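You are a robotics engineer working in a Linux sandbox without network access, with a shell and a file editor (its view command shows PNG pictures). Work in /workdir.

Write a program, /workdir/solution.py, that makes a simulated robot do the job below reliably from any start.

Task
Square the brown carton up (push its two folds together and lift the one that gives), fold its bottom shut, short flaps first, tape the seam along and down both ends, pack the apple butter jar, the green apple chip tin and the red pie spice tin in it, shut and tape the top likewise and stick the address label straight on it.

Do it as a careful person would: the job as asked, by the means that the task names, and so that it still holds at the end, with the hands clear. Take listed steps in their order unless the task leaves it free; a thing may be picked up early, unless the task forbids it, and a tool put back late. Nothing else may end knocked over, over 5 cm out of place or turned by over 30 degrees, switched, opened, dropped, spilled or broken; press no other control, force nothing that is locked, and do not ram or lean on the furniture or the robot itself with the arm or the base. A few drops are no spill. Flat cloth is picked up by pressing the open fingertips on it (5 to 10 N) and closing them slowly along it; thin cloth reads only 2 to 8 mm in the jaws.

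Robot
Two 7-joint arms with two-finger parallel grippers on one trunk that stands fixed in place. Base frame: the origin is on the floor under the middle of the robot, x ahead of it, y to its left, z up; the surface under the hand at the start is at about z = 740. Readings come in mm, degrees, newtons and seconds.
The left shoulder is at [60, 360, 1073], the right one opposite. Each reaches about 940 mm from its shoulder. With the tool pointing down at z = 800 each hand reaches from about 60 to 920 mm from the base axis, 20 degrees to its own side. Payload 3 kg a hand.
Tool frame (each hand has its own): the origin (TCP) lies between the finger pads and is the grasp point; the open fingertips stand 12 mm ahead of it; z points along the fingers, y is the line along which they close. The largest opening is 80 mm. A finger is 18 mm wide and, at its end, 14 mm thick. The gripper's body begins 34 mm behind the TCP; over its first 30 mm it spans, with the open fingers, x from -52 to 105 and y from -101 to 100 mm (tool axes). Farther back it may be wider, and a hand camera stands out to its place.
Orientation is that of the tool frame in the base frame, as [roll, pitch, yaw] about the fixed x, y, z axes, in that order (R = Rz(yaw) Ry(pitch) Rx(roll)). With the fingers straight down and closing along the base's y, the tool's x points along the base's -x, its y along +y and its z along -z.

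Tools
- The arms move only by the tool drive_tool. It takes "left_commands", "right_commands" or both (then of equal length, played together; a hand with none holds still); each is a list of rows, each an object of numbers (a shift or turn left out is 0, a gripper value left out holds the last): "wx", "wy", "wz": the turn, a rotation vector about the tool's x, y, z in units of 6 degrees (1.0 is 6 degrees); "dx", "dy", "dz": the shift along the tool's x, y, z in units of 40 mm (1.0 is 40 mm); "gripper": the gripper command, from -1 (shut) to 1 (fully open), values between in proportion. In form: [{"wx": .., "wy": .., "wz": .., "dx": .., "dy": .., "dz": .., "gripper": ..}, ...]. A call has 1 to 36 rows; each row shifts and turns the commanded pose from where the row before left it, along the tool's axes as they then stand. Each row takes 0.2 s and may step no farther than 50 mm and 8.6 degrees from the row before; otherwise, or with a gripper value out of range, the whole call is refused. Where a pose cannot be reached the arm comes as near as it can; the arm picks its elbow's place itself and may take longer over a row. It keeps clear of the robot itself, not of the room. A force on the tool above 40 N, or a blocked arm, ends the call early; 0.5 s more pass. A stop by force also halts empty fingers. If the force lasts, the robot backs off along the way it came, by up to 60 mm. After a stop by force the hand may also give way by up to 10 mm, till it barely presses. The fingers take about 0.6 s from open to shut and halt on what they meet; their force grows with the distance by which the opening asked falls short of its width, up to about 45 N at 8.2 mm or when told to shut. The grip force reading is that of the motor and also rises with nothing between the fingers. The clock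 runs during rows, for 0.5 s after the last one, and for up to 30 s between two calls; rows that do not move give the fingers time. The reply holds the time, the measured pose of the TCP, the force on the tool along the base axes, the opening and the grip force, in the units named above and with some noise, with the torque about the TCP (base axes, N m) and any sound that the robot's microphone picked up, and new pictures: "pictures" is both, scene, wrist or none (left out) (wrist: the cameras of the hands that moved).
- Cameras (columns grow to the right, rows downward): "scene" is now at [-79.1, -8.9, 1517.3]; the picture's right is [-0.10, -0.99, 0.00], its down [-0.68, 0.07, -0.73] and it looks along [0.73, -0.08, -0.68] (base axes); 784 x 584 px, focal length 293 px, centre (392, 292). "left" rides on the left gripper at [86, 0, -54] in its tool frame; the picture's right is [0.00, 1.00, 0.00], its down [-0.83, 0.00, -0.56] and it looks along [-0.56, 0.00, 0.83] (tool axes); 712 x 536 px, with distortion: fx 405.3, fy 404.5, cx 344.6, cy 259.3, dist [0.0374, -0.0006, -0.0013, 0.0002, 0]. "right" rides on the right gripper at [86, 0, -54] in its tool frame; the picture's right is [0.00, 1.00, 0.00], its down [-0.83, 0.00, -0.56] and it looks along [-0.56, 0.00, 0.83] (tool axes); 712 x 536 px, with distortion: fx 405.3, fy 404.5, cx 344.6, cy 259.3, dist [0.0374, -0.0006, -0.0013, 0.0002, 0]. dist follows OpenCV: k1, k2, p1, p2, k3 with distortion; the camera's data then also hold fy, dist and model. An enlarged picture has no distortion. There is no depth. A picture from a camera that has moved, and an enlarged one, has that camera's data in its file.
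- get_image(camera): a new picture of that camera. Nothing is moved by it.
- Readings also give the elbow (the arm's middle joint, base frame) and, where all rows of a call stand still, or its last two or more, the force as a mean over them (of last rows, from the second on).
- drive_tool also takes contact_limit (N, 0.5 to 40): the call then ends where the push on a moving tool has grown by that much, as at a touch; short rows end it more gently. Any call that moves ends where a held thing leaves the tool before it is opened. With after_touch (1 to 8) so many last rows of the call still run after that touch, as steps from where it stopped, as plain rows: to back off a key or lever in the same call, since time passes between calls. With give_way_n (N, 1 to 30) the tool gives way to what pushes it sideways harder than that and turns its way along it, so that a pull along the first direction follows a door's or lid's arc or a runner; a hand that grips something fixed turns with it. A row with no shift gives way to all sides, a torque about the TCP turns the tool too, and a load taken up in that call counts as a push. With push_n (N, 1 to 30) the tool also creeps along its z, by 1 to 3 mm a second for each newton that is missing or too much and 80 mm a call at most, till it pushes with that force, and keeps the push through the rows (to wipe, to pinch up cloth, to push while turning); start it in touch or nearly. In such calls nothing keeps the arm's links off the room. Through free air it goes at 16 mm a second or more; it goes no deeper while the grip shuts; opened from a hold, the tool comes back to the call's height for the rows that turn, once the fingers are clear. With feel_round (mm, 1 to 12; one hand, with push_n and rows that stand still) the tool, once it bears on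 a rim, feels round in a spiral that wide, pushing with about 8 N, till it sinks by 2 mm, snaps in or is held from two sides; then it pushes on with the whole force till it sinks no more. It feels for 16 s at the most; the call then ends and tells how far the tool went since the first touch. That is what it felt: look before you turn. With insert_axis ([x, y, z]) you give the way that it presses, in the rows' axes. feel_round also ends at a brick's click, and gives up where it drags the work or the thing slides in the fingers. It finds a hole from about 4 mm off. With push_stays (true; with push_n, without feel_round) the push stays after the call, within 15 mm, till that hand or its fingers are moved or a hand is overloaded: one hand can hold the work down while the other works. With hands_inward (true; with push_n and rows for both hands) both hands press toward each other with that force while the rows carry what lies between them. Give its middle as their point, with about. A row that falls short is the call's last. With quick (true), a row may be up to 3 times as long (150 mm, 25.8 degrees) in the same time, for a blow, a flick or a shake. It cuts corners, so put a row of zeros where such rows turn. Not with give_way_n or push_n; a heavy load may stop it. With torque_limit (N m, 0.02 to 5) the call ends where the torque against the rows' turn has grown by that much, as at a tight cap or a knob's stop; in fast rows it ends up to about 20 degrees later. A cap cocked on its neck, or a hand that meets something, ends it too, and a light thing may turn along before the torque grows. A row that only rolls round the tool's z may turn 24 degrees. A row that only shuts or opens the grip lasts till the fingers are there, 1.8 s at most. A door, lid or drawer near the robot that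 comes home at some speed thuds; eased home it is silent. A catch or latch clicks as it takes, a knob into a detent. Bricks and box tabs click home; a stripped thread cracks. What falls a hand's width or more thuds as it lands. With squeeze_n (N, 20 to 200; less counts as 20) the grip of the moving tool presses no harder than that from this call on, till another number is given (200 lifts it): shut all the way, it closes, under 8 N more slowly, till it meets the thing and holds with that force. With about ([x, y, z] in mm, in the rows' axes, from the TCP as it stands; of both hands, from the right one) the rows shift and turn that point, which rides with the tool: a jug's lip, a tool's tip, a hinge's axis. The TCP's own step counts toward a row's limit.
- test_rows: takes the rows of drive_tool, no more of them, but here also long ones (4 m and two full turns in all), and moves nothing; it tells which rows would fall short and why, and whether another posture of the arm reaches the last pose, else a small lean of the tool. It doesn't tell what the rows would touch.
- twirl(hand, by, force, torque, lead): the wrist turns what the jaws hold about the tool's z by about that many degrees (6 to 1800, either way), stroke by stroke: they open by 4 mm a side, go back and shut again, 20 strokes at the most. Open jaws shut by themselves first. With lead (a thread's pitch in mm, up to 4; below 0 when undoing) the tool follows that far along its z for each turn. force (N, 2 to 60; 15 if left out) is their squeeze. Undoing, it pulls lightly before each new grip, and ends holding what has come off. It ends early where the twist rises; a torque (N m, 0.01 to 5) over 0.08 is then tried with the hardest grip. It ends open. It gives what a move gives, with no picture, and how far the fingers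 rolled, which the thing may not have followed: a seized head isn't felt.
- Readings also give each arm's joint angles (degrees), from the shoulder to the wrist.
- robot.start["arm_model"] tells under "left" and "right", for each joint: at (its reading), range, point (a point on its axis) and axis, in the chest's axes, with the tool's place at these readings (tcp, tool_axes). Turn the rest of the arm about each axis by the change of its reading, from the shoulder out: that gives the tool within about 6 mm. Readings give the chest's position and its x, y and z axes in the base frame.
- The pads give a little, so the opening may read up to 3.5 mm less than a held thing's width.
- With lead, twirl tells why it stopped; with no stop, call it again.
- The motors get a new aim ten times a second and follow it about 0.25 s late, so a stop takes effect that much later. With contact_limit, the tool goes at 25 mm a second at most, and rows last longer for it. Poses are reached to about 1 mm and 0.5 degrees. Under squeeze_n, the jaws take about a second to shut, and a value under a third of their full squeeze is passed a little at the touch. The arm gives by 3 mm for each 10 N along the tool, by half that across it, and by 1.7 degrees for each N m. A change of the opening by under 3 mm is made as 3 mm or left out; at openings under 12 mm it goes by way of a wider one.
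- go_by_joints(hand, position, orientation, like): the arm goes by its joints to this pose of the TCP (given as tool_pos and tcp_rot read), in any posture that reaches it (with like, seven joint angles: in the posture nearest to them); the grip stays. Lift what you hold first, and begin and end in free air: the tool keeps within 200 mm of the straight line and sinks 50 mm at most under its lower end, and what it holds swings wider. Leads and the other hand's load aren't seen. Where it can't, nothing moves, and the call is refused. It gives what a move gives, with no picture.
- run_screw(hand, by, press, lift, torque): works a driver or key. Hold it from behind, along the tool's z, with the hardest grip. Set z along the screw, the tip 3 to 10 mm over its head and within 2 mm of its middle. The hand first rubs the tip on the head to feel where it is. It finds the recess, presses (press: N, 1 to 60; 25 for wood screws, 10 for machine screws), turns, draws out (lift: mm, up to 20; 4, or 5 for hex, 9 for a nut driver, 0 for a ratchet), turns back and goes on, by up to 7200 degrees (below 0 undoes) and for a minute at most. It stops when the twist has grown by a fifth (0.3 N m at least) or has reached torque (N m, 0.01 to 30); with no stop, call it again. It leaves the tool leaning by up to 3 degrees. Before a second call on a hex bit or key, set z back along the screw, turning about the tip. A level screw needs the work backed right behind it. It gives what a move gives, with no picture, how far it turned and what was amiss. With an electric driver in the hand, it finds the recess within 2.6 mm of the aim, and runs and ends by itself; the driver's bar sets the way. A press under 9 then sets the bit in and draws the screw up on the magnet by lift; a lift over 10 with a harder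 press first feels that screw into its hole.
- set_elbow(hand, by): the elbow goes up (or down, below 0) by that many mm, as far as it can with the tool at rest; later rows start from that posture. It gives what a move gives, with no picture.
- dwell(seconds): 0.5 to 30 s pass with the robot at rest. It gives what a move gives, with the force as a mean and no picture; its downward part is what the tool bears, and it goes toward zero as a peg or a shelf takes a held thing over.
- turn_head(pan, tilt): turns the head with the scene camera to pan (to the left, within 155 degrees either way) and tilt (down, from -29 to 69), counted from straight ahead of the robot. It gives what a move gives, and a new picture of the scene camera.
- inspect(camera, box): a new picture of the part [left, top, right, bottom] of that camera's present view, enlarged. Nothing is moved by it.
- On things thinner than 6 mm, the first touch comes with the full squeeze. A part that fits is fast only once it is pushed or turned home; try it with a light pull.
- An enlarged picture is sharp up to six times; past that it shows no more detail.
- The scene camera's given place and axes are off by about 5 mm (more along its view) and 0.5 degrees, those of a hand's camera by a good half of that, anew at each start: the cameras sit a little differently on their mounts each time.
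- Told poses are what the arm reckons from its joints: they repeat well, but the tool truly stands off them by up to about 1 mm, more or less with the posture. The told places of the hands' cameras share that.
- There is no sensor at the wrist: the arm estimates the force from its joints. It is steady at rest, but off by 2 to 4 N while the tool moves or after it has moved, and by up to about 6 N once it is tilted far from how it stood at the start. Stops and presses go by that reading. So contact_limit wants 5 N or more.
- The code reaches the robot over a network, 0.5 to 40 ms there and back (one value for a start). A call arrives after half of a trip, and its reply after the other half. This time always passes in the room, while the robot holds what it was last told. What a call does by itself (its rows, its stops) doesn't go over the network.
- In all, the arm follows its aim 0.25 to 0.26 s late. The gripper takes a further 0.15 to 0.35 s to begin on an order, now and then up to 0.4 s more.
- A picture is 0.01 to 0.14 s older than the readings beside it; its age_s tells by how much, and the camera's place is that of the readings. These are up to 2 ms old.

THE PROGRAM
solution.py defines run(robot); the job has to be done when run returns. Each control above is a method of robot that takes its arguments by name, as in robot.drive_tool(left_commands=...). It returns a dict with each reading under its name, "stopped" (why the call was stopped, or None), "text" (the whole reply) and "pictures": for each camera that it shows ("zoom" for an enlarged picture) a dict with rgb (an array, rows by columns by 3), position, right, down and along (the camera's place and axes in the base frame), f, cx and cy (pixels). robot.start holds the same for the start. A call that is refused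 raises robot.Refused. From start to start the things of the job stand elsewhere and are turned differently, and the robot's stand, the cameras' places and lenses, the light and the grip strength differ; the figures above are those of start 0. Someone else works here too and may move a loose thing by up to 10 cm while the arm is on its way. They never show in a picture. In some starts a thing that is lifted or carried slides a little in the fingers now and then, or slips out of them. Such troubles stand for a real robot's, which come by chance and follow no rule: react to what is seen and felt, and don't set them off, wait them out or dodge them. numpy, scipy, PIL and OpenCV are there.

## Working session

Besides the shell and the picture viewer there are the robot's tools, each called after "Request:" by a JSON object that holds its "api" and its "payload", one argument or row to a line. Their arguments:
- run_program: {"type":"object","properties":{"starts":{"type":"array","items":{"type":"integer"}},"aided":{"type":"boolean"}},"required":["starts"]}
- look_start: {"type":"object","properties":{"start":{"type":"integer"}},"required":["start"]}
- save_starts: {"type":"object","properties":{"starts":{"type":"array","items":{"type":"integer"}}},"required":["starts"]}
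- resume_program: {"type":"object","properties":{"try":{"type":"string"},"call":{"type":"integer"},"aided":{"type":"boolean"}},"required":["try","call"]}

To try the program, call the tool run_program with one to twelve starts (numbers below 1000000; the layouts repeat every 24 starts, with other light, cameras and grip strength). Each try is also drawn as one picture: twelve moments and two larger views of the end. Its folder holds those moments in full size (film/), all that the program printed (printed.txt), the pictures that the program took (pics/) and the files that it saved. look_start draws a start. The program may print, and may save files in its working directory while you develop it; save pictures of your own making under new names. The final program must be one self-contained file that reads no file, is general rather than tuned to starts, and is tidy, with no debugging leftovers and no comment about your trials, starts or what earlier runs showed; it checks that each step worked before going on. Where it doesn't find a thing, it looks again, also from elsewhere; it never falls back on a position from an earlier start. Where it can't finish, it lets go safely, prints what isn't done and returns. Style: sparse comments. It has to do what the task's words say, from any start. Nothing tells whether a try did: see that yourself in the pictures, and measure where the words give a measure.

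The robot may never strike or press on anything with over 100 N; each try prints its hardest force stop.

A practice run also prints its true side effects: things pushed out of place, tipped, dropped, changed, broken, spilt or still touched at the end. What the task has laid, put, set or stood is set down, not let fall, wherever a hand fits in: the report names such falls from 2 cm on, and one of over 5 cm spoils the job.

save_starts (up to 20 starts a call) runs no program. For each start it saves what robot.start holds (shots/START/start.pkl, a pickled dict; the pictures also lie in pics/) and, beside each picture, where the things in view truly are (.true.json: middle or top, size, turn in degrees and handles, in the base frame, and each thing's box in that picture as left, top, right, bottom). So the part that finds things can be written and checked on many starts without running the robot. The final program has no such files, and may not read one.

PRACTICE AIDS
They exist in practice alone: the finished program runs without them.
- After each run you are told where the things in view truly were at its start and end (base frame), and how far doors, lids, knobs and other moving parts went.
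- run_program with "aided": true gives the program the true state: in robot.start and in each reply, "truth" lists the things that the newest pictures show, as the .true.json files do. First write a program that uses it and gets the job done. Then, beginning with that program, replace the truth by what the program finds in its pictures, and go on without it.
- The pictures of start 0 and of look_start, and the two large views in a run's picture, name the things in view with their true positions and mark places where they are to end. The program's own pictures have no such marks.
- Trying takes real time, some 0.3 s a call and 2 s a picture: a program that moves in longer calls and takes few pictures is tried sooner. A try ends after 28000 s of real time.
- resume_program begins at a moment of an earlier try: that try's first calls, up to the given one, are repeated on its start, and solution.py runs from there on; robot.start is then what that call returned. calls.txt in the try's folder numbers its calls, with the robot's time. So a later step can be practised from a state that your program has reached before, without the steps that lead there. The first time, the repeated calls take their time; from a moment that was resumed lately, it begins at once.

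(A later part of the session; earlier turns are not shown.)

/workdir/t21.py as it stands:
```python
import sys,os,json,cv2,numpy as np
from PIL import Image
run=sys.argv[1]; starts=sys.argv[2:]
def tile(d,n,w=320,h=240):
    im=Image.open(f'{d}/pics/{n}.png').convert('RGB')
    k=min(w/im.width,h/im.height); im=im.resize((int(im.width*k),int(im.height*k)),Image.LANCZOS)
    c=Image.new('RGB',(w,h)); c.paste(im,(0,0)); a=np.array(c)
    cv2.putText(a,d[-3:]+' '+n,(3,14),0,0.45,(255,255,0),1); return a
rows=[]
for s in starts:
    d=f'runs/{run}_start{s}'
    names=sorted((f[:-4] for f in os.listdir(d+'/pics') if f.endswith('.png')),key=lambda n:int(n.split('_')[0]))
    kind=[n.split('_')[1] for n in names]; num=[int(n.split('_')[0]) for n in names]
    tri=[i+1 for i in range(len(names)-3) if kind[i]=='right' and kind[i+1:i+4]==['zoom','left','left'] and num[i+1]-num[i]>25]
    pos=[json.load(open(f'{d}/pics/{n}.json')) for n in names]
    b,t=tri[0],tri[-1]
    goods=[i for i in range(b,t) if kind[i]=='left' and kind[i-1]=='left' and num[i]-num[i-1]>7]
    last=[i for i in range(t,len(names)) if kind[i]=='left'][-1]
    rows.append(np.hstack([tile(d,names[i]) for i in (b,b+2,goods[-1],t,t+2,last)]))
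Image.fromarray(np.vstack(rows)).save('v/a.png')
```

Request:
{"api": "run_program", "payload": {
  "starts": [204,214,215,216,217,218,219,220,221,222,223,224]
}}

```text
start 204: the program ran to its end; ended at 1048 s after 480 calls; force stops 0; side effects: none; picture: runs/109_start204/film.png
truly, at the start (base frame, mm): brown carton middle [638.0, -40.0, 742.0], turned -92.0 degrees; apple butter jar middle [512.0, 133.0, 773.0], turned 94.0 degrees; brown carton inside top [593.0, -39.0, 813.0], turned -92.0 degrees; green apple chip tin middle [830.0, 49.0, 775.0], turned -126.0 degrees; red pie spice tin middle [670.0, 158.0, 767.0], turned -140.0 degrees; address label middle [621.0, -350.0, 815.0], turned -117.0 degrees; brown carton back bottom flap middle [548.0, -178.0, 751.0], turned to 0.0 degrees (shut 90.0, open 0.0); brown carton back wall middle [634.0, -180.0, 751.0], turned to 178.0 degrees (shut 90.0, open 0.0); label feeder middle [644.0, -362.0, 777.0], turned -117.0 degrees; brown carton front bottom flap middle [551.0, -38.0, 742.0], turned to 0.0 degrees (shut 90.0, open 0.0); brown carton left bottom flap middle [556.0, -8.0, 748.0], turned to 0.0 degrees (shut 90.0, open 0.0); brown carton back top flap middle [720.0, -183.0, 751.0], turned to 0.0 degrees (shut 90.0, open 0.0); brown carton left wall middle [638.0, -10.0, 748.0], turned to 2.0 degrees (shut 90.0, open 0.0); brown carton front top flap middle [724.0, -43.0, 742.0], turned to 0.0 degrees (shut 90.0, open 0.0); brown carton left top flap middle [721.0, -13.0, 748.0], turned to 0.0 degrees (shut 90.0, open 0.0)
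truly, at the end (base frame, mm): brown carton middle [611.0, -62.0, 792.0], turned -178.0 degrees; address label middle [608.0, -19.0, 845.0], turned -88.0 degrees; label feeder middle [644.0, -362.0, 777.0], turned -117.0 degrees; red tape gun middle [740.0, -523.0, 769.0], turned -8.0 degrees
truly, parts that move: brown carton back bottom flap turns from 90 (shut) to 0 (open) degrees: 0 at the start, -12.4 to 90.1 on the way, 90 at the end; brown carton back wall turns from 90 (shut) to 0 (open) degrees: 178 at the start, 45 to 178 on the way, 90.1 at the end; brown carton front bottom flap turns from 90 (shut) to 0 (open) degrees: 0 at the start, -1 to 90.3 on the way, 90 at the end; brown carton left bottom flap turns from 90 (shut) to 0 (open) degrees: 0 at the start, 0 to 111.5 on the way, 89.7 at the end; brown carton back top flap turns from 90 (shut) to 0 (open) degrees: 0 at the start, -96 to 90.1 on the way, 90.1 at the end; brown carton left wall turns from 90 (shut) to 0 (open) degrees: 2 at the start, 2 to 135 on the way, 89.9 at the end; brown carton front top flap turns from 90 (shut) to 0 (open) degrees: 0 at the start, -96.8 to 90.1 on the way, 90.1 at the end; brown carton left top flap turns from 90 (shut) to 0 (open) degrees: 0 at the start, -6.8 to 107.7 on the way, 89.7 at the end
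The carton is packed, taped and labelled.

start 214: the program ran to its end; ended at 1006 s after 458 calls; force stops 0; side effects: none; picture: runs/109_start214/film.png
truly, at the start (base frame, mm): brown carton middle [587.0, 181.0, 742.0], turned -88.0 degrees; apple butter jar middle [789.0, 324.0, 773.0], turned 128.0 degrees; brown carton inside top [543.0, 180.0, 813.0], turned -88.0 degrees; green apple chip tin middle [836.0, 224.0, 775.0], turned 150.0 degrees; red pie spice tin middle [604.0, 394.0, 767.0], turned 114.0 degrees; address label middle [720.0, -197.0, 815.0], turned -84.0 degrees; brown carton back bottom flap middle [506.0, 38.0, 751.0], turned to 0.0 degrees (shut 90.0, open 0.0); brown carton back wall middle [592.0, 41.0, 751.0], turned to 178.0 degrees (shut 90.0, open 0.0); brown carton left bottom flap middle [504.0, 208.0, 748.0], turned to 0.0 degrees (shut 90.0, open 0.0); brown carton front bottom flap middle [501.0, 178.0, 742.0], turned to 0.0 degrees (shut 90.0, open 0.0); brown carton left wall middle [586.0, 211.0, 748.0], turned to 2.0 degrees (shut 90.0, open 0.0); brown carton back top flap middle [679.0, 45.0, 751.0], turned to 0.0 degrees (shut 90.0, open 0.0); brown carton left top flap middle [669.0, 214.0, 748.0], turned to 0.0 degrees (shut 90.0, open 0.0); label feeder middle [746.0, -194.0, 777.0], turned -84.0 degrees; brown carton front top flap middle [674.0, 184.0, 742.0], turned to 0.0 degrees (shut 90.0, open 0.0)
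truly, at the end (base frame, mm): brown carton middle [606.0, -62.0, 792.0], turned -178.0 degrees; address label middle [603.0, -19.0, 845.0], turned -88.0 degrees; red tape gun middle [694.0, -427.0, 769.0], turned 14.0 degrees
truly, parts that move: brown carton back bottom flap turns from 90 (shut) to 0 (open) degrees: 0 at the start, -14.9 to 90.3 on the way, 90 at the end; brown carton back wall turns from 90 (shut) to 0 (open) degrees: 178 at the start, 45 to 178 on the way, 90.2 at the end; brown carton left bottom flap turns from 90 (shut) to 0 (open) degrees: 0 at the start, 0 to 111.2 on the way, 89.7 at the end; brown carton front bottom flap turns from 90 (shut) to 0 (open) degrees: 0 at the start, 0 to 90.3 on the way, 90 at the end; brown carton left wall turns from 90 (shut) to 0 (open) degrees: 2 at the start, 2 to 135 on the way, 89.8 at the end; brown carton back top flap turns from 90 (shut) to 0 (open) degrees: 0 at the start, -96 to 90.3 on the way, 90.3 at the end; brown carton left top flap turns from 90 (shut) to 0 (open) degrees: 0 at the start, -9.1 to 107.7 on the way, 89.9 at the end; brown carton front top flap turns from 90 (shut) to 0 (open) degrees: 0 at the start, -95.6 to 90.3 on the way, 90.3 at the end
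The carton is packed, taped and labelled.

start 215: the program ran to its end; ended at 1091 s after 509 calls; force stops 0; side effects: none; picture: runs/109_start215/film.png
truly, at the start (base frame, mm): apple butter jar middle [865.0, 303.0, 773.0], turned 65.0 degrees; brown carton inside top [666.0, 34.0, 813.0], turned -78.0 degrees; green apple chip tin middle [765.0, 343.0, 775.0], turned -168.0 degrees; red pie spice tin middle [555.0, 189.0, 767.0], turned -149.0 degrees; address label middle [632.0, -300.0, 815.0], turned -89.0 degrees; label feeder middle [658.0, -300.0, 777.0], turned -89.0 degrees; brown carton back bottom flap middle [654.0, -112.0, 751.0], turned to 0.0 degrees (shut 90.0, open 0.0); brown carton back wall middle [739.0, -93.0, 751.0], turned to 178.0 degrees (shut 90.0, open 0.0); brown carton back top flap middle [823.0, -75.0, 751.0], turned to 0.0 degrees (shut 90.0, open 0.0); brown carton front bottom flap middle [625.0, 25.0, 742.0], turned to 0.0 degrees (shut 90.0, open 0.0); brown carton left bottom flap middle [622.0, 55.0, 748.0], turned to 0.0 degrees (shut 90.0, open 0.0); brown carton left wall middle [703.0, 73.0, 748.0], turned to 2.0 degrees (shut 90.0, open 0.0); brown carton front top flap middle [794.0, 62.0, 742.0], turned to 0.0 degrees (shut 90.0, open 0.0)
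truly, at the end (base frame, mm): brown carton middle [610.0, -62.0, 792.0], turned -179.0 degrees; address label middle [608.0, -21.0, 845.0], turned -89.0 degrees; label feeder middle [658.0, -300.0, 777.0], turned -89.0 degrees; red tape gun middle [769.0, -473.0, 769.0], turned 6.0 degrees
truly, parts that move: brown carton back bottom flap turns from 90 (shut) to 0 (open) degrees: 0 at the start, -14 to 90.3 on the way, 90 at the end; brown carton back wall turns from 90 (shut) to 0 (open) degrees: 178 at the start, 45 to 178 on the way, 90.1 at the end; brown carton back top flap turns from 90 (shut) to 0 (open) degrees: 0 at the start, -98.6 to 90.2 on the way, 90.1 at the end; brown carton front bottom flap turns from 90 (shut) to 0 (open) degrees: 0 at the start, 0 to 90.3 on the way, 90 at the end; brown carton left bottom flap turns from 90 (shut) to 0 (open) degrees: 0 at the start, 0 to 111.5 on the way, 89.7 at the end; brown carton left wall turns from 90 (shut) to 0 (open) degrees: 2 at the start, 2 to 135 on the way, 89.9 at the end; brown carton front top flap turns from 90 (shut) to 0 (open) degrees: 0 at the start, -100.1 to 90.2 on the way, 90.1 at the end; brown carton right bottom flap turns from 90 (shut) to 0 (open) degrees: -0 at the start, -0 to 113.3 on the way, 89.7 at the end
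Trying again: stopped in row 10 (left hand): the held thing left the tool; the commanded pose is now the measured one
Trying again: stopped in row 4 (left hand): the held thing left the tool; the commanded pose is now the measured one
Trying again: stopped in row 6 (left hand): the held thing left the tool; the commanded pose is now the measured one
The carton is packed, taped and labelled.

start 216: the program ran to its end; ended at 1037 s after 475 calls; force stops 0; side effects: none; picture: runs/109_start216/film.png
truly, at the start (base frame, mm): brown carton middle [646.0, -33.0, 742.0], turned -85.0 degrees; apple butter jar middle [726.0, 272.0, 773.0], turned 1.0 degrees; brown carton inside top [601.0, -38.0, 813.0], turned -85.0 degrees; green apple chip tin middle [732.0, 158.0, 775.0], turned -71.0 degrees; red pie spice tin middle [810.0, 46.0, 767.0], turned 113.0 degrees; address label middle [626.0, -371.0, 815.0], turned -71.0 degrees; brown carton back bottom flap middle [573.0, -181.0, 751.0], turned to 0.0 degrees (shut 90.0, open 0.0); brown carton back wall middle [659.0, -173.0, 751.0], turned to 178.0 degrees (shut 90.0, open 0.0); label feeder middle [650.0, -362.0, 777.0], turned -71.0 degrees; drip cup middle [585.0, 927.0, 747.0], turned -90.0 degrees; brown carton front bottom flap middle [560.0, -42.0, 742.0], turned to 0.0 degrees (shut 90.0, open 0.0); brown carton back top flap middle [745.0, -164.0, 751.0], turned to 0.0 degrees (shut 90.0, open 0.0); brown carton left bottom flap middle [561.0, -11.0, 748.0], turned to 0.0 degrees (shut 90.0, open 0.0); brown carton left wall middle [643.0, -3.0, 748.0], turned to 2.0 degrees (shut 90.0, open 0.0); drip cup middle [585.0, 1015.0, 747.0], turned -90.0 degrees; brown carton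 front top flap middle [731.0, -25.0, 742.0], turned to 0.0 degrees (shut 90.0, open 0.0)
truly, at the end (base frame, mm): brown carton middle [610.0, -56.0, 792.0], turned -179.0 degrees; address label middle [606.0, -12.0, 845.0], turned -89.0 degrees; label feeder middle [650.0, -362.0, 777.0], turned -71.0 degrees; red tape gun middle [730.0, -528.0, 769.0], turned -7.0 degrees
truly, parts that move: brown carton back bottom flap turns from 90 (shut) to 0 (open) degrees: 0 at the start, -14.5 to 90.3 on the way, 90 at the end; brown carton back wall turns from 90 (shut) to 0 (open) degrees: 178 at the start, 45 to 178 on the way, 90.1 at the end; brown carton front bottom flap turns from 90 (shut) to 0 (open) degrees: 0 at the start, 0 to 90.2 on the way, 90 at the end; brown carton back top flap turns from 90 (shut) to 0 (open) degrees: 0 at the start, -97.8 to 90.3 on the way, 90.2 at the end; brown carton left bottom flap turns from 90 (shut) to 0 (open) degrees: 0 at the start, 0 to 110.5 on the way, 89.7 at the end; brown carton left wall turns from 90 (shut) to 0 (open) degrees: 2 at the start, 2 to 135 on the way, 89.9 at the end; brown carton front top flap turns from 90 (shut) to 0 (open) degrees: 0 at the start, -98.2 to 90.3 on the way, 90.2 at the end; brown carton right bottom flap turns from 90 (shut) to 0 (open) degrees: -0 at the start, -0 to 111.8 on the way, 89.7 at the end
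Trying again: the red pie spice tin is not where it was
The carton is packed, taped and labelled.

start 217: the program ran to its end; ended at 1028 s after 464 calls; force stops 0; side effects: none; picture: runs/109_start217/film.png
truly, at the start (base frame, mm): brown carton middle [730.0, -40.0, 742.0], turned -90.0 degrees; apple butter jar middle [653.0, 194.0, 773.0], turned -56.0 degrees; brown carton inside top [685.0, -40.0, 813.0], turned -90.0 degrees; green apple chip tin middle [687.0, 276.0, 775.0], turned 80.0 degrees; red pie spice tin middle [719.0, 100.0, 767.0], turned -21.0 degrees; address label middle [650.0, -390.0, 815.0], turned -90.0 degrees; brown carton back bottom flap middle [644.0, -180.0, 751.0], turned to 0.0 degrees (shut 90.0, open 0.0); label feeder middle [676.0, -390.0, 777.0], turned -90.0 degrees; brown carton back wall middle [730.0, -180.0, 751.0], turned to 178.0 degrees (shut 90.0, open 0.0); brown carton back top flap middle [816.0, -180.0, 751.0], turned to 0.0 degrees (shut 90.0, open 0.0); brown carton front bottom flap middle [644.0, -40.0, 742.0], turned to 0.0 degrees (shut 90.0, open 0.0); brown carton left bottom flap middle [648.0, -10.0, 748.0], turned to 0.0 degrees (shut 90.0, open 0.0); brown carton left wall middle [730.0, -10.0, 748.0], turned to 2.0 degrees (shut 90.0, open 0.0); brown carton front top flap middle [816.0, -40.0, 742.0], turned to 0.0 degrees (shut 90.0, open 0.0); red tape gun middle [779.0, -526.0, 769.0], turned 10.0 degrees; brown carton left top flap middle [812.0, -10.0, 748.0], turned to 0.0 degrees (shut 90.0, open 0.0)
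truly, at the end (base frame, mm): brown carton middle [635.0, -81.0, 792.0], turned 177.0 degrees; address label middle [634.0, -38.0, 845.0], turned -93.0 degrees; label feeder middle [676.0, -390.0, 777.0], turned -90.0 degrees
truly, parts that move: brown carton back bottom flap turns from 90 (shut) to 0 (open) degrees: 0 at the start, -16 to 90.2 on the way, 90 at the end; brown carton back wall turns from 90 (shut) to 0 (open) degrees: 178 at the start, 45 to 178 on the way, 90.1 at the end; brown carton back top flap turns from 90 (shut) to 0 (open) degrees: 0 at the start, -94.5 to 90.3 on the way, 90.3 at the end; brown carton front bottom flap turns from 90 (shut) to 0 (open) degrees: 0 at the start, -0.3 to 90.2 on the way, 90 at the end; brown carton left bottom flap turns from 90 (shut) to 0 (open) degrees: 0 at the start, 0 to 111.8 on the way, 89.7 at the end; brown carton left wall turns from 90 (shut) to 0 (open) degrees: 2 at the start, 2 to 135 on the way, 89.9 at the end; brown carton front top flap turns from 90 (shut) to 0 (open) degrees: 0 at the start, -96.7 to 90.3 on the way, 90.3 at the end; brown carton left top flap turns from 90 (shut) to 0 (open) degrees: 0 at the start, -9.3 to 107.9 on the way, 89.9 at the end
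The carton is packed, taped and labelled.

start 218: the program ran to its end; ended at 1033 s after 479 calls; force stops 0; side effects: none; picture: runs/109_start218/film.png
truly, at the start (base frame, mm): brown carton middle [658.0, 50.0, 742.0], turned -65.0 degrees; apple butter jar middle [588.0, 221.0, 773.0], turned -140.0 degrees; brown carton inside top [618.0, 32.0, 813.0], turned -65.0 degrees; green apple chip tin middle [638.0, 328.0, 775.0], turned 119.0 degrees; red pie spice tin middle [732.0, 236.0, 767.0], turned 157.0 degrees; address label middle [673.0, -275.0, 815.0], turned -77.0 degrees; brown carton back bottom flap middle [638.0, -113.0, 751.0], turned to 0.0 degrees (shut 90.0, open 0.0); label feeder middle [698.0, -269.0, 777.0], turned -77.0 degrees; brown carton back wall middle [716.0, -77.0, 751.0], turned to 178.0 degrees (shut 90.0, open 0.0); brown carton front bottom flap middle [580.0, 15.0, 742.0], turned to 0.0 degrees (shut 90.0, open 0.0); brown carton left bottom flap middle [571.0, 44.0, 748.0], turned to 0.0 degrees (shut 90.0, open 0.0); brown carton back top flap middle [795.0, -41.0, 751.0], turned to 0.0 degrees (shut 90.0, open 0.0); brown carton left wall middle [646.0, 78.0, 748.0], turned to 2.0 degrees (shut 90.0, open 0.0); brown carton left top flap middle [721.0, 112.0, 748.0], turned to 0.0 degrees (shut 90.0, open 0.0); brown carton front top flap middle [737.0, 86.0, 742.0], turned to 0.0 degrees (shut 90.0, open 0.0); red tape gun middle [783.0, -416.0, 769.0], turned -2.0 degrees
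truly, at the end (base frame, mm): brown carton middle [609.0, -61.0, 792.0], turned -179.0 degrees; address label middle [606.0, -17.0, 845.0], turned -88.0 degrees; label feeder middle [698.0, -269.0, 777.0], turned -77.0 degrees
truly, parts that move: brown carton back bottom flap turns from 90 (shut) to 0 (open) degrees: 0 at the start, -14 to 90.3 on the way, 90 at the end; brown carton back wall turns from 90 (shut) to 0 (open) degrees: 178 at the start, 45 to 178 on the way, 90.1 at the end; brown carton front bottom flap turns from 90 (shut) to 0 (open) degrees: 0 at the start, -0.3 to 90.3 on the way, 90 at the end; brown carton left bottom flap turns from 90 (shut) to 0 (open) degrees: 0 at the start, 0 to 111.6 on the way, 89.7 at the end; brown carton back top flap turns from 90 (shut) to 0 (open) degrees: 0 at the start, -96 to 90.3 on the way, 90.1 at the end; brown carton left wall turns from 90 (shut) to 0 (open) degrees: 2 at the start, 2 to 135 on the way, 89.9 at the end; brown carton left top flap turns from 90 (shut) to 0 (open) degrees: 0 at the start, -7.7 to 107.3 on the way, 89.7 at the end; brown carton front top flap turns from 90 (shut) to 0 (open) degrees: 0 at the start, -98.5 to 90.1 on the way, 90.1 at the end
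The carton is packed, taped and labelled.

start 219: the program ran to its end; ended at 1098 s after 522 calls; force stops 0; side effects: none; picture: runs/109_start219/film.png
truly, at the start (base frame, mm): brown carton middle [680.0, 110.0, 742.0], turned -90.0 degrees; apple butter jar middle [656.0, 328.0, 773.0], turned -22.0 degrees; brown carton inside top [635.0, 110.0, 813.0], turned -90.0 degrees; green apple chip tin middle [789.0, 412.0, 775.0], turned -95.0 degrees; red pie spice tin middle [800.0, 318.0, 767.0], turned -49.0 degrees; address label middle [600.0, -240.0, 815.0], turned -90.0 degrees; brown carton back bottom flap middle [594.0, -30.0, 751.0], turned to 0.0 degrees (shut 90.0, open 0.0); label feeder middle [626.0, -240.0, 777.0], turned -90.0 degrees; brown carton back wall middle [680.0, -30.0, 751.0], turned to 178.0 degrees (shut 90.0, open 0.0); brown carton front bottom flap middle [594.0, 110.0, 742.0], turned to 0.0 degrees (shut 90.0, open 0.0); brown carton left bottom flap middle [598.0, 140.0, 748.0], turned to 0.0 degrees (shut 90.0, open 0.0); brown carton back top flap middle [766.0, -30.0, 751.0], turned to 0.0 degrees (shut 90.0, open 0.0); brown carton left wall middle [680.0, 140.0, 748.0], turned to 2.0 degrees (shut 90.0, open 0.0); brown carton front top flap middle [766.0, 110.0, 742.0], turned to 0.0 degrees (shut 90.0, open 0.0); brown carton left top flap middle [762.0, 140.0, 748.0], turned to 0.0 degrees (shut 90.0, open 0.0)
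truly, at the end (base frame, mm): brown carton middle [612.0, -62.0, 792.0], turned -177.0 degrees; address label middle [608.0, -18.0, 845.0], turned -87.0 degrees; label feeder middle [626.0, -240.0, 777.0], turned -90.0 degrees; red tape gun middle [728.0, -375.0, 769.0], turned 10.0 degrees
truly, parts that move: brown carton back bottom flap turns from 90 (shut) to 0 (open) degrees: 0 at the start, -10.7 to 90.1 on the way, 90 at the end; brown carton back wall turns from 90 (shut) to 0 (open) degrees: 178 at the start, 45 to 178 on the way, 90.1 at the end; brown carton front bottom flap turns from 90 (shut) to 0 (open) degrees: 0 at the start, 0 to 90.3 on the way, 90 at the end; brown carton left bottom flap turns from 90 (shut) to 0 (open) degrees: 0 at the start, 0 to 111 on the way, 89.7 at the end; brown carton back top flap turns from 90 (shut) to 0 (open) degrees: 0 at the start, -95.2 to 90.2 on the way, 90 at the end; brown carton left wall turns from 90 (shut) to 0 (open) degrees: 2 at the start, 2 to 135 on the way, 89.9 at the end; brown carton front top flap turns from 90 (shut) to 0 (open) degrees: 0 at the start, -96.9 to 90.3 on the way, 90 at the end; brown carton left top flap turns from 90 (shut) to 0 (open) degrees: 0 at the start, -5.7 to 105.5 on the way, 89.7 at the end
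Trying again: the red pie spice tin is not where it was
Trying again: stopped in row 11 (left hand): the held thing left the tool; the commanded pose is now the measured one
Trying again: stopped in row 10 (right hand): the held thing left the tool; the commanded pose is now the measured one
The carton is packed, taped and labelled.

start 220: the program ran to its end; ended at 1017 s after 459 calls; force stops 0; side effects: none; picture: runs/109_start220/film.png
truly, at the start (base frame, mm): brown carton middle [699.0, -9.0, 742.0], turned -98.0 degrees; apple butter jar middle [664.0, 163.0, 773.0], turned 157.0 degrees; brown carton inside top [655.0, -3.0, 813.0], turned -98.0 degrees; green apple chip tin middle [726.0, 317.0, 775.0], turned 114.0 degrees; red pie spice tin middle [747.0, 179.0, 767.0], turned -142.0 degrees; address label middle [646.0, -312.0, 815.0], turned -94.0 degrees; label feeder middle [672.0, -314.0, 777.0], turned -94.0 degrees; brown carton right wall middle [676.0, -178.0, 744.0], turned to 2.0 degrees (shut 90.0, open 0.0); brown carton right bottom flap middle [594.0, -167.0, 744.0], turned to -0.0 degrees (shut 90.0, open 0.0); brown carton back wall middle [680.0, -148.0, 751.0], turned to 178.0 degrees (shut 90.0, open 0.0); brown carton back bottom flap middle [594.0, -136.0, 751.0], turned to 0.0 degrees (shut 90.0, open 0.0); brown carton back top flap middle [765.0, -160.0, 751.0], turned to 0.0 degrees (shut 90.0, open 0.0); brown carton left bottom flap middle [622.0, 32.0, 748.0], turned to 0.0 degrees (shut 90.0, open 0.0); brown carton front bottom flap middle [614.0, 2.0, 742.0], turned to 0.0 degrees (shut 90.0, open 0.0); red tape gun middle [829.0, -489.0, 769.0], turned 13.0 degrees; brown carton left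 wall middle [703.0, 20.0, 748.0], turned to 2.0 degrees (shut 90.0, open 0.0)
truly, at the end (base frame, mm): brown carton middle [640.0, -88.0, 792.0], turned 178.0 degrees; address label middle [641.0, -44.0, 845.0], turned -92.0 degrees; label feeder middle [672.0, -314.0, 777.0], turned -94.0 degrees
truly, parts that move: brown carton right wall turns from 90 (shut) to 0 (open) degrees: 2 at the start, 2 to 135 on the way, 89.9 at the end; brown carton right bottom flap turns from 90 (shut) to 0 (open) degrees: -0 at the start, -0 to 112.5 on the way, 89.8 at the end; brown carton back wall turns from 90 (shut) to 0 (open) degrees: 178 at the start, 45 to 178 on the way, 90.1 at the end; brown carton back bottom flap turns from 90 (shut) to 0 (open) degrees: 0 at the start, -14.8 to 90.3 on the way, 90 at the end; brown carton back top flap turns from 90 (shut) to 0 (open) degrees: 0 at the start, -97.1 to 90.3 on the way, 90.3 at the end; brown carton left bottom flap turns from 90 (shut) to 0 (open) degrees: 0 at the start, 0 to 111.3 on the way, 89.7 at the end; brown carton front bottom flap turns from 90 (shut) to 0 (open) degrees: 0 at the start, 0 to 90.3 on the way, 90 at the end; brown carton left wall turns from 90 (shut) to 0 (open) degrees: 2 at the start, 2 to 135 on the way, 89.9 at the end
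The carton is packed, taped and labelled.

start 221: the program ran to its end; ended at 1023 s after 473 calls; force stops 0; side effects: none; picture: runs/109_start221/film.png
truly, at the start (base frame, mm): brown carton middle [766.0, -3.0, 742.0], turned 172.0 degrees; apple butter jar middle [683.0, 303.0, 773.0], turned 45.0 degrees; brown carton inside top [772.0, 41.0, 813.0], turned 172.0 degrees; green apple chip tin middle [787.0, 392.0, 775.0], turned -169.0 degrees; red pie spice tin middle [829.0, 176.0, 767.0], turned 45.0 degrees; address label middle [600.0, -240.0, 815.0], turned -90.0 degrees; label feeder middle [626.0, -240.0, 777.0], turned -90.0 degrees; brown carton back top flap middle [616.0, -70.0, 751.0], turned to 0.0 degrees (shut 90.0, open 0.0); brown carton front top flap middle [754.0, -89.0, 742.0], turned to 0.0 degrees (shut 90.0, open 0.0); brown carton left top flap middle [785.0, -89.0, 748.0], turned to 0.0 degrees (shut 90.0, open 0.0); brown carton right top flap middle [586.0, -62.0, 744.0], turned to -0.0 degrees (shut 90.0, open 0.0); brown carton back wall middle [627.0, 16.0, 751.0], turned to 178.0 degrees (shut 90.0, open 0.0); red tape gun middle [729.0, -376.0, 769.0], turned 10.0 degrees; brown carton left wall middle [796.0, -7.0, 748.0], turned to 2.0 degrees (shut 90.0, open 0.0); brown carton right wall middle [597.0, 20.0, 744.0], turned to 2.0 degrees (shut 90.0, open 0.0); brown carton right bottom flap middle [608.0, 101.0, 744.0], turned to -0.0 degrees (shut 90.0, open 0.0)
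truly, at the end (base frame, mm): brown carton middle [608.0, -60.0, 792.0], turned -180.0 degrees; address label middle [606.0, -15.0, 845.0], turned -90.0 degrees; label feeder middle [626.0, -240.0, 777.0], turned -90.0 degrees; red tape gun middle [730.0, -378.0, 769.0], turned 10.0 degrees
truly, parts that move: brown carton back top flap turns from 90 (shut) to 0 (open) degrees: 0 at the start, -96.1 to 90.1 on the way, 90.1 at the end; brown carton front top flap turns from 90 (shut) to 0 (open) degrees: 0 at the start, -96.9 to 90.3 on the way, 90.1 at the end; brown carton left top flap turns from 90 (shut) to 0 (open) degrees: 0 at the start, -8.7 to 108.3 on the way, 89.8 at the end; brown carton right top flap turns from 90 (shut) to 0 (open) degrees: -0 at the start, -0 to 106.7 on the way, 89.8 at the end; brown carton back wall turns from 90 (shut) to 0 (open) degrees: 178 at the start, 45 to 178 on the way, 90.1 at the end; brown carton left wall turns from 90 (shut) to 0 (open) degrees: 2 at the start, 2 to 135 on the way, 89.9 at the end; brown carton right wall turns from 90 (shut) to 0 (open) degrees: 2 at the start, 2 to 135 on the way, 89.9 at the end; brown carton right bottom flap turns from 90 (shut) to 0 (open) degrees: -0 at the start, -0 to 111.3 on the way, 89.7 at the end
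The carton is packed, taped and labelled.

start 222: the program ran to its end; ended at 999 s after 459 calls; force stops 0; side effects: none; picture: runs/109_start222/film.png
truly, at the start (base frame, mm): brown carton middle [648.0, 80.0, 742.0], turned -72.0 degrees; apple butter jar middle [591.0, 297.0, 773.0], turned 178.0 degrees; brown carton inside top [606.0, 66.0, 813.0], turned -72.0 degrees; green apple chip tin middle [807.0, 351.0, 775.0], turned -105.0 degrees; red pie spice tin middle [728.0, 383.0, 767.0], turned 83.0 degrees; address label middle [542.0, -258.0, 815.0], turned -107.0 degrees; brown carton back bottom flap middle [609.0, -80.0, 751.0], turned to 0.0 degrees (shut 90.0, open 0.0); brown carton back wall middle [691.0, -53.0, 751.0], turned to 178.0 degrees (shut 90.0, open 0.0); label feeder middle [566.0, -266.0, 777.0], turned -107.0 degrees; brown carton back top flap middle [774.0, -26.0, 751.0], turned to 0.0 degrees (shut 90.0, open 0.0); brown carton front bottom flap middle [566.0, 53.0, 742.0], turned to 0.0 degrees (shut 90.0, open 0.0); brown carton left bottom flap middle [560.0, 83.0, 748.0], turned to 0.0 degrees (shut 90.0, open 0.0); brown carton left wall middle [639.0, 108.0, 748.0], turned to 2.0 degrees (shut 90.0, open 0.0); brown carton front top flap middle [730.0, 107.0, 742.0], turned to 0.0 degrees (shut 90.0, open 0.0); brown carton left top flap middle [717.0, 134.0, 748.0], turned to 0.0 degrees (shut 90.0, open 0.0)
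truly, at the end (base frame, mm): brown carton middle [610.0, -60.0, 792.0], turned -178.0 degrees; address label middle [605.0, -16.0, 845.0], turned -89.0 degrees; label feeder middle [566.0, -266.0, 777.0], turned -107.0 degrees; red tape gun middle [719.0, -436.0, 769.0], turned -12.0 degrees
truly, parts that move: brown carton back bottom flap turns from 90 (shut) to 0 (open) degrees: 0 at the start, -11.9 to 90.2 on the way, 90 at the end; brown carton back wall turns from 90 (shut) to 0 (open) degrees: 178 at the start, 45 to 178 on the way, 90.1 at the end; brown carton back top flap turns from 90 (shut) to 0 (open) degrees: 0 at the start, -97.8 to 90.1 on the way, 90.1 at the end; brown carton front bottom flap turns from 90 (shut) to 0 (open) degrees: 0 at the start, -0.1 to 90.1 on the way, 90 at the end; brown carton left bottom flap turns from 90 (shut) to 0 (open) degrees: 0 at the start, 0 to 112.3 on the way, 89.7 at the end; brown carton left wall turns from 90 (shut) to 0 (open) degrees: 2 at the start, 2 to 135 on the way, 89.9 at the end; brown carton front top flap turns from 90 (shut) to 0 (open) degrees: 0 at the start, -97.2 to 90.1 on the way, 90 at the end; brown carton left top flap turns from 90 (shut) to 0 (open) degrees: 0 at the start, -6.5 to 106.1 on the way, 89.7 at the end
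The carton is packed, taped and labelled.

start 223: the program ran to its end; ended at 1019 s after 465 calls; force stops 0; side effects: none; picture: runs/109_start223/film.png
truly, at the start (base frame, mm): brown carton middle [697.0, 163.0, 742.0], turned -79.0 degrees; apple butter jar middle [721.0, 321.0, 773.0], turned -121.0 degrees; brown carton inside top [653.0, 155.0, 813.0], turned -79.0 degrees; green apple chip tin middle [851.0, 395.0, 775.0], turned -156.0 degrees; red pie spice tin middle [554.0, 312.0, 767.0], turned -173.0 degrees; address label middle [579.0, -167.0, 815.0], turned -87.0 degrees; label feeder middle [605.0, -166.0, 777.0], turned -87.0 degrees; brown carton back bottom flap middle [638.0, 10.0, 751.0], turned to 0.0 degrees (shut 90.0, open 0.0); brown carton right bottom flap middle [647.0, -19.0, 744.0], turned to -0.0 degrees (shut 90.0, open 0.0); brown carton left bottom flap middle [611.0, 178.0, 748.0], turned to 0.0 degrees (shut 90.0, open 0.0); brown carton front bottom flap middle [612.0, 147.0, 742.0], turned to 0.0 degrees (shut 90.0, open 0.0); brown carton back wall middle [723.0, 26.0, 751.0], turned to 178.0 degrees (shut 90.0, open 0.0); brown carton left wall middle [692.0, 193.0, 748.0], turned to 2.0 degrees (shut 90.0, open 0.0); brown carton left top flap middle [773.0, 208.0, 748.0], turned to 0.0 degrees (shut 90.0, open 0.0); brown carton back top flap middle [808.0, 42.0, 751.0], turned to 0.0 degrees (shut 90.0, open 0.0); brown carton front top flap middle [782.0, 179.0, 742.0], turned to 0.0 degrees (shut 90.0, open 0.0)
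truly, at the end (base frame, mm): brown carton middle [607.0, -47.0, 792.0], turned -178.0 degrees; address label middle [605.0, -1.0, 845.0], turned -88.0 degrees; label feeder middle [605.0, -166.0, 777.0], turned -87.0 degrees
truly, parts that move: brown carton back bottom flap turns from 90 (shut) to 0 (open) degrees: 0 at the start, -11.7 to 90.3 on the way, 90 at the end; brown carton right bottom flap turns from 90 (shut) to 0 (open) degrees: -0 at the start, -0 to 112.1 on the way, 89.8 at the end; brown carton left bottom flap turns from 90 (shut) to 0 (open) degrees: 0 at the start, 0 to 110.6 on the way, 89.7 at the end; brown carton front bottom flap turns from 90 (shut) to 0 (open) degrees: 0 at the start, 0 to 90.3 on the way, 90 at the end; brown carton back wall turns from 90 (shut) to 0 (open) degrees: 178 at the start, 45 to 178 on the way, 90.1 at the end; brown carton left wall turns from 90 (shut) to 0 (open) degrees: 2 at the start, 2 to 135 on the way, 89.9 at the end; brown carton left top flap turns from 90 (shut) to 0 (open) degrees: 0 at the start, -6.4 to 106.8 on the way, 89.7 at the end; brown carton back top flap turns from 90 (shut) to 0 (open) degrees: 0 at the start, -97.2 to 90.1 on the way, 90 at the end
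Trying again: the apple butter jar is not where it was
The carton is packed, taped and labelled.

start 224: the program ran to its end; ended at 1034 s after 458 calls; force stops 0; side effects: none; picture: runs/109_start224/film.png
truly, at the start (base frame, mm): brown carton middle [676.0, 35.0, 742.0], turned -95.0 degrees; apple butter jar middle [713.0, 202.0, 773.0], turned -156.0 degrees; brown carton inside top [631.0, 38.0, 813.0], turned -95.0 degrees; green apple chip tin middle [920.0, 117.0, 775.0], turned 140.0 degrees; red pie spice tin middle [721.0, 314.0, 767.0], turned 102.0 degrees; address label middle [704.0, -290.0, 815.0], turned -91.0 degrees; brown carton back bottom flap middle [578.0, -97.0, 751.0], turned to 0.0 degrees (shut 90.0, open 0.0); brown carton back wall middle [664.0, -105.0, 751.0], turned to 178.0 degrees (shut 90.0, open 0.0); brown carton left bottom flap middle [596.0, 72.0, 748.0], turned to 0.0 degrees (shut 90.0, open 0.0); brown carton front bottom flap middle [590.0, 42.0, 742.0], turned to 0.0 degrees (shut 90.0, open 0.0); brown carton back top flap middle [750.0, -112.0, 751.0], turned to 0.0 degrees (shut 90.0, open 0.0); label feeder middle [730.0, -290.0, 777.0], turned -91.0 degrees; brown carton left wall middle [678.0, 65.0, 748.0], turned to 2.0 degrees (shut 90.0, open 0.0); brown carton front top flap middle [762.0, 27.0, 742.0], turned to 0.0 degrees (shut 90.0, open 0.0); brown carton left top flap middle [760.0, 57.0, 748.0], turned to 0.0 degrees (shut 90.0, open 0.0)
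truly, at the end (base frame, mm): brown carton middle [660.0, -87.0, 792.0], turned 179.0 degrees; address label middle [660.0, -43.0, 845.0], turned -91.0 degrees; label feeder middle [730.0, -290.0, 777.0], turned -91.0 degrees
truly, parts that move: brown carton back bottom flap turns from 90 (shut) to 0 (open) degrees: 0 at the start, -14.9 to 90.3 on the way, 90 at the end; brown carton back wall turns from 90 (shut) to 0 (open) degrees: 178 at the start, 45 to 178 on the way, 90.1 at the end; brown carton left bottom flap turns from 90 (shut) to 0 (open) degrees: 0 at the start, 0 to 110.7 on the way, 89.7 at the end; brown carton front bottom flap turns from 90 (shut) to 0 (open) degrees: 0 at the start, -0.7 to 90.3 on the way, 90 at the end; brown carton back top flap turns from 90 (shut) to 0 (open) degrees: 0 at the start, -96.8 to 90 on the way, 90 at the end; brown carton left wall turns from 90 (shut) to 0 (open) degrees: 2 at the start, 2 to 135 on the way, 89.9 at the end; brown carton front top flap turns from 90 (shut) to 0 (open) degrees: 0 at the start, -93.7 to 90.1 on the way, 90 at the end; brown carton left top flap turns from 90 (shut) to 0 (open) degrees: 0 at the start, -9.4 to 100.8 on the way, 89.7 at the end
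The carton is packed, taped and labelled.
```

```bash
cd /workdir; cmp solution.py bak/solution_109.py && echo same; python3 t21.py 109 204 214 215 216 && cp v/a.png v/a1.png; python3 t21.py 109 217 218 219 220 && cp v/a.png v/a2.png; python3 t21.py 109 221 222 223 224 && cp v/a.png v/a3.png
```

```text
same
```

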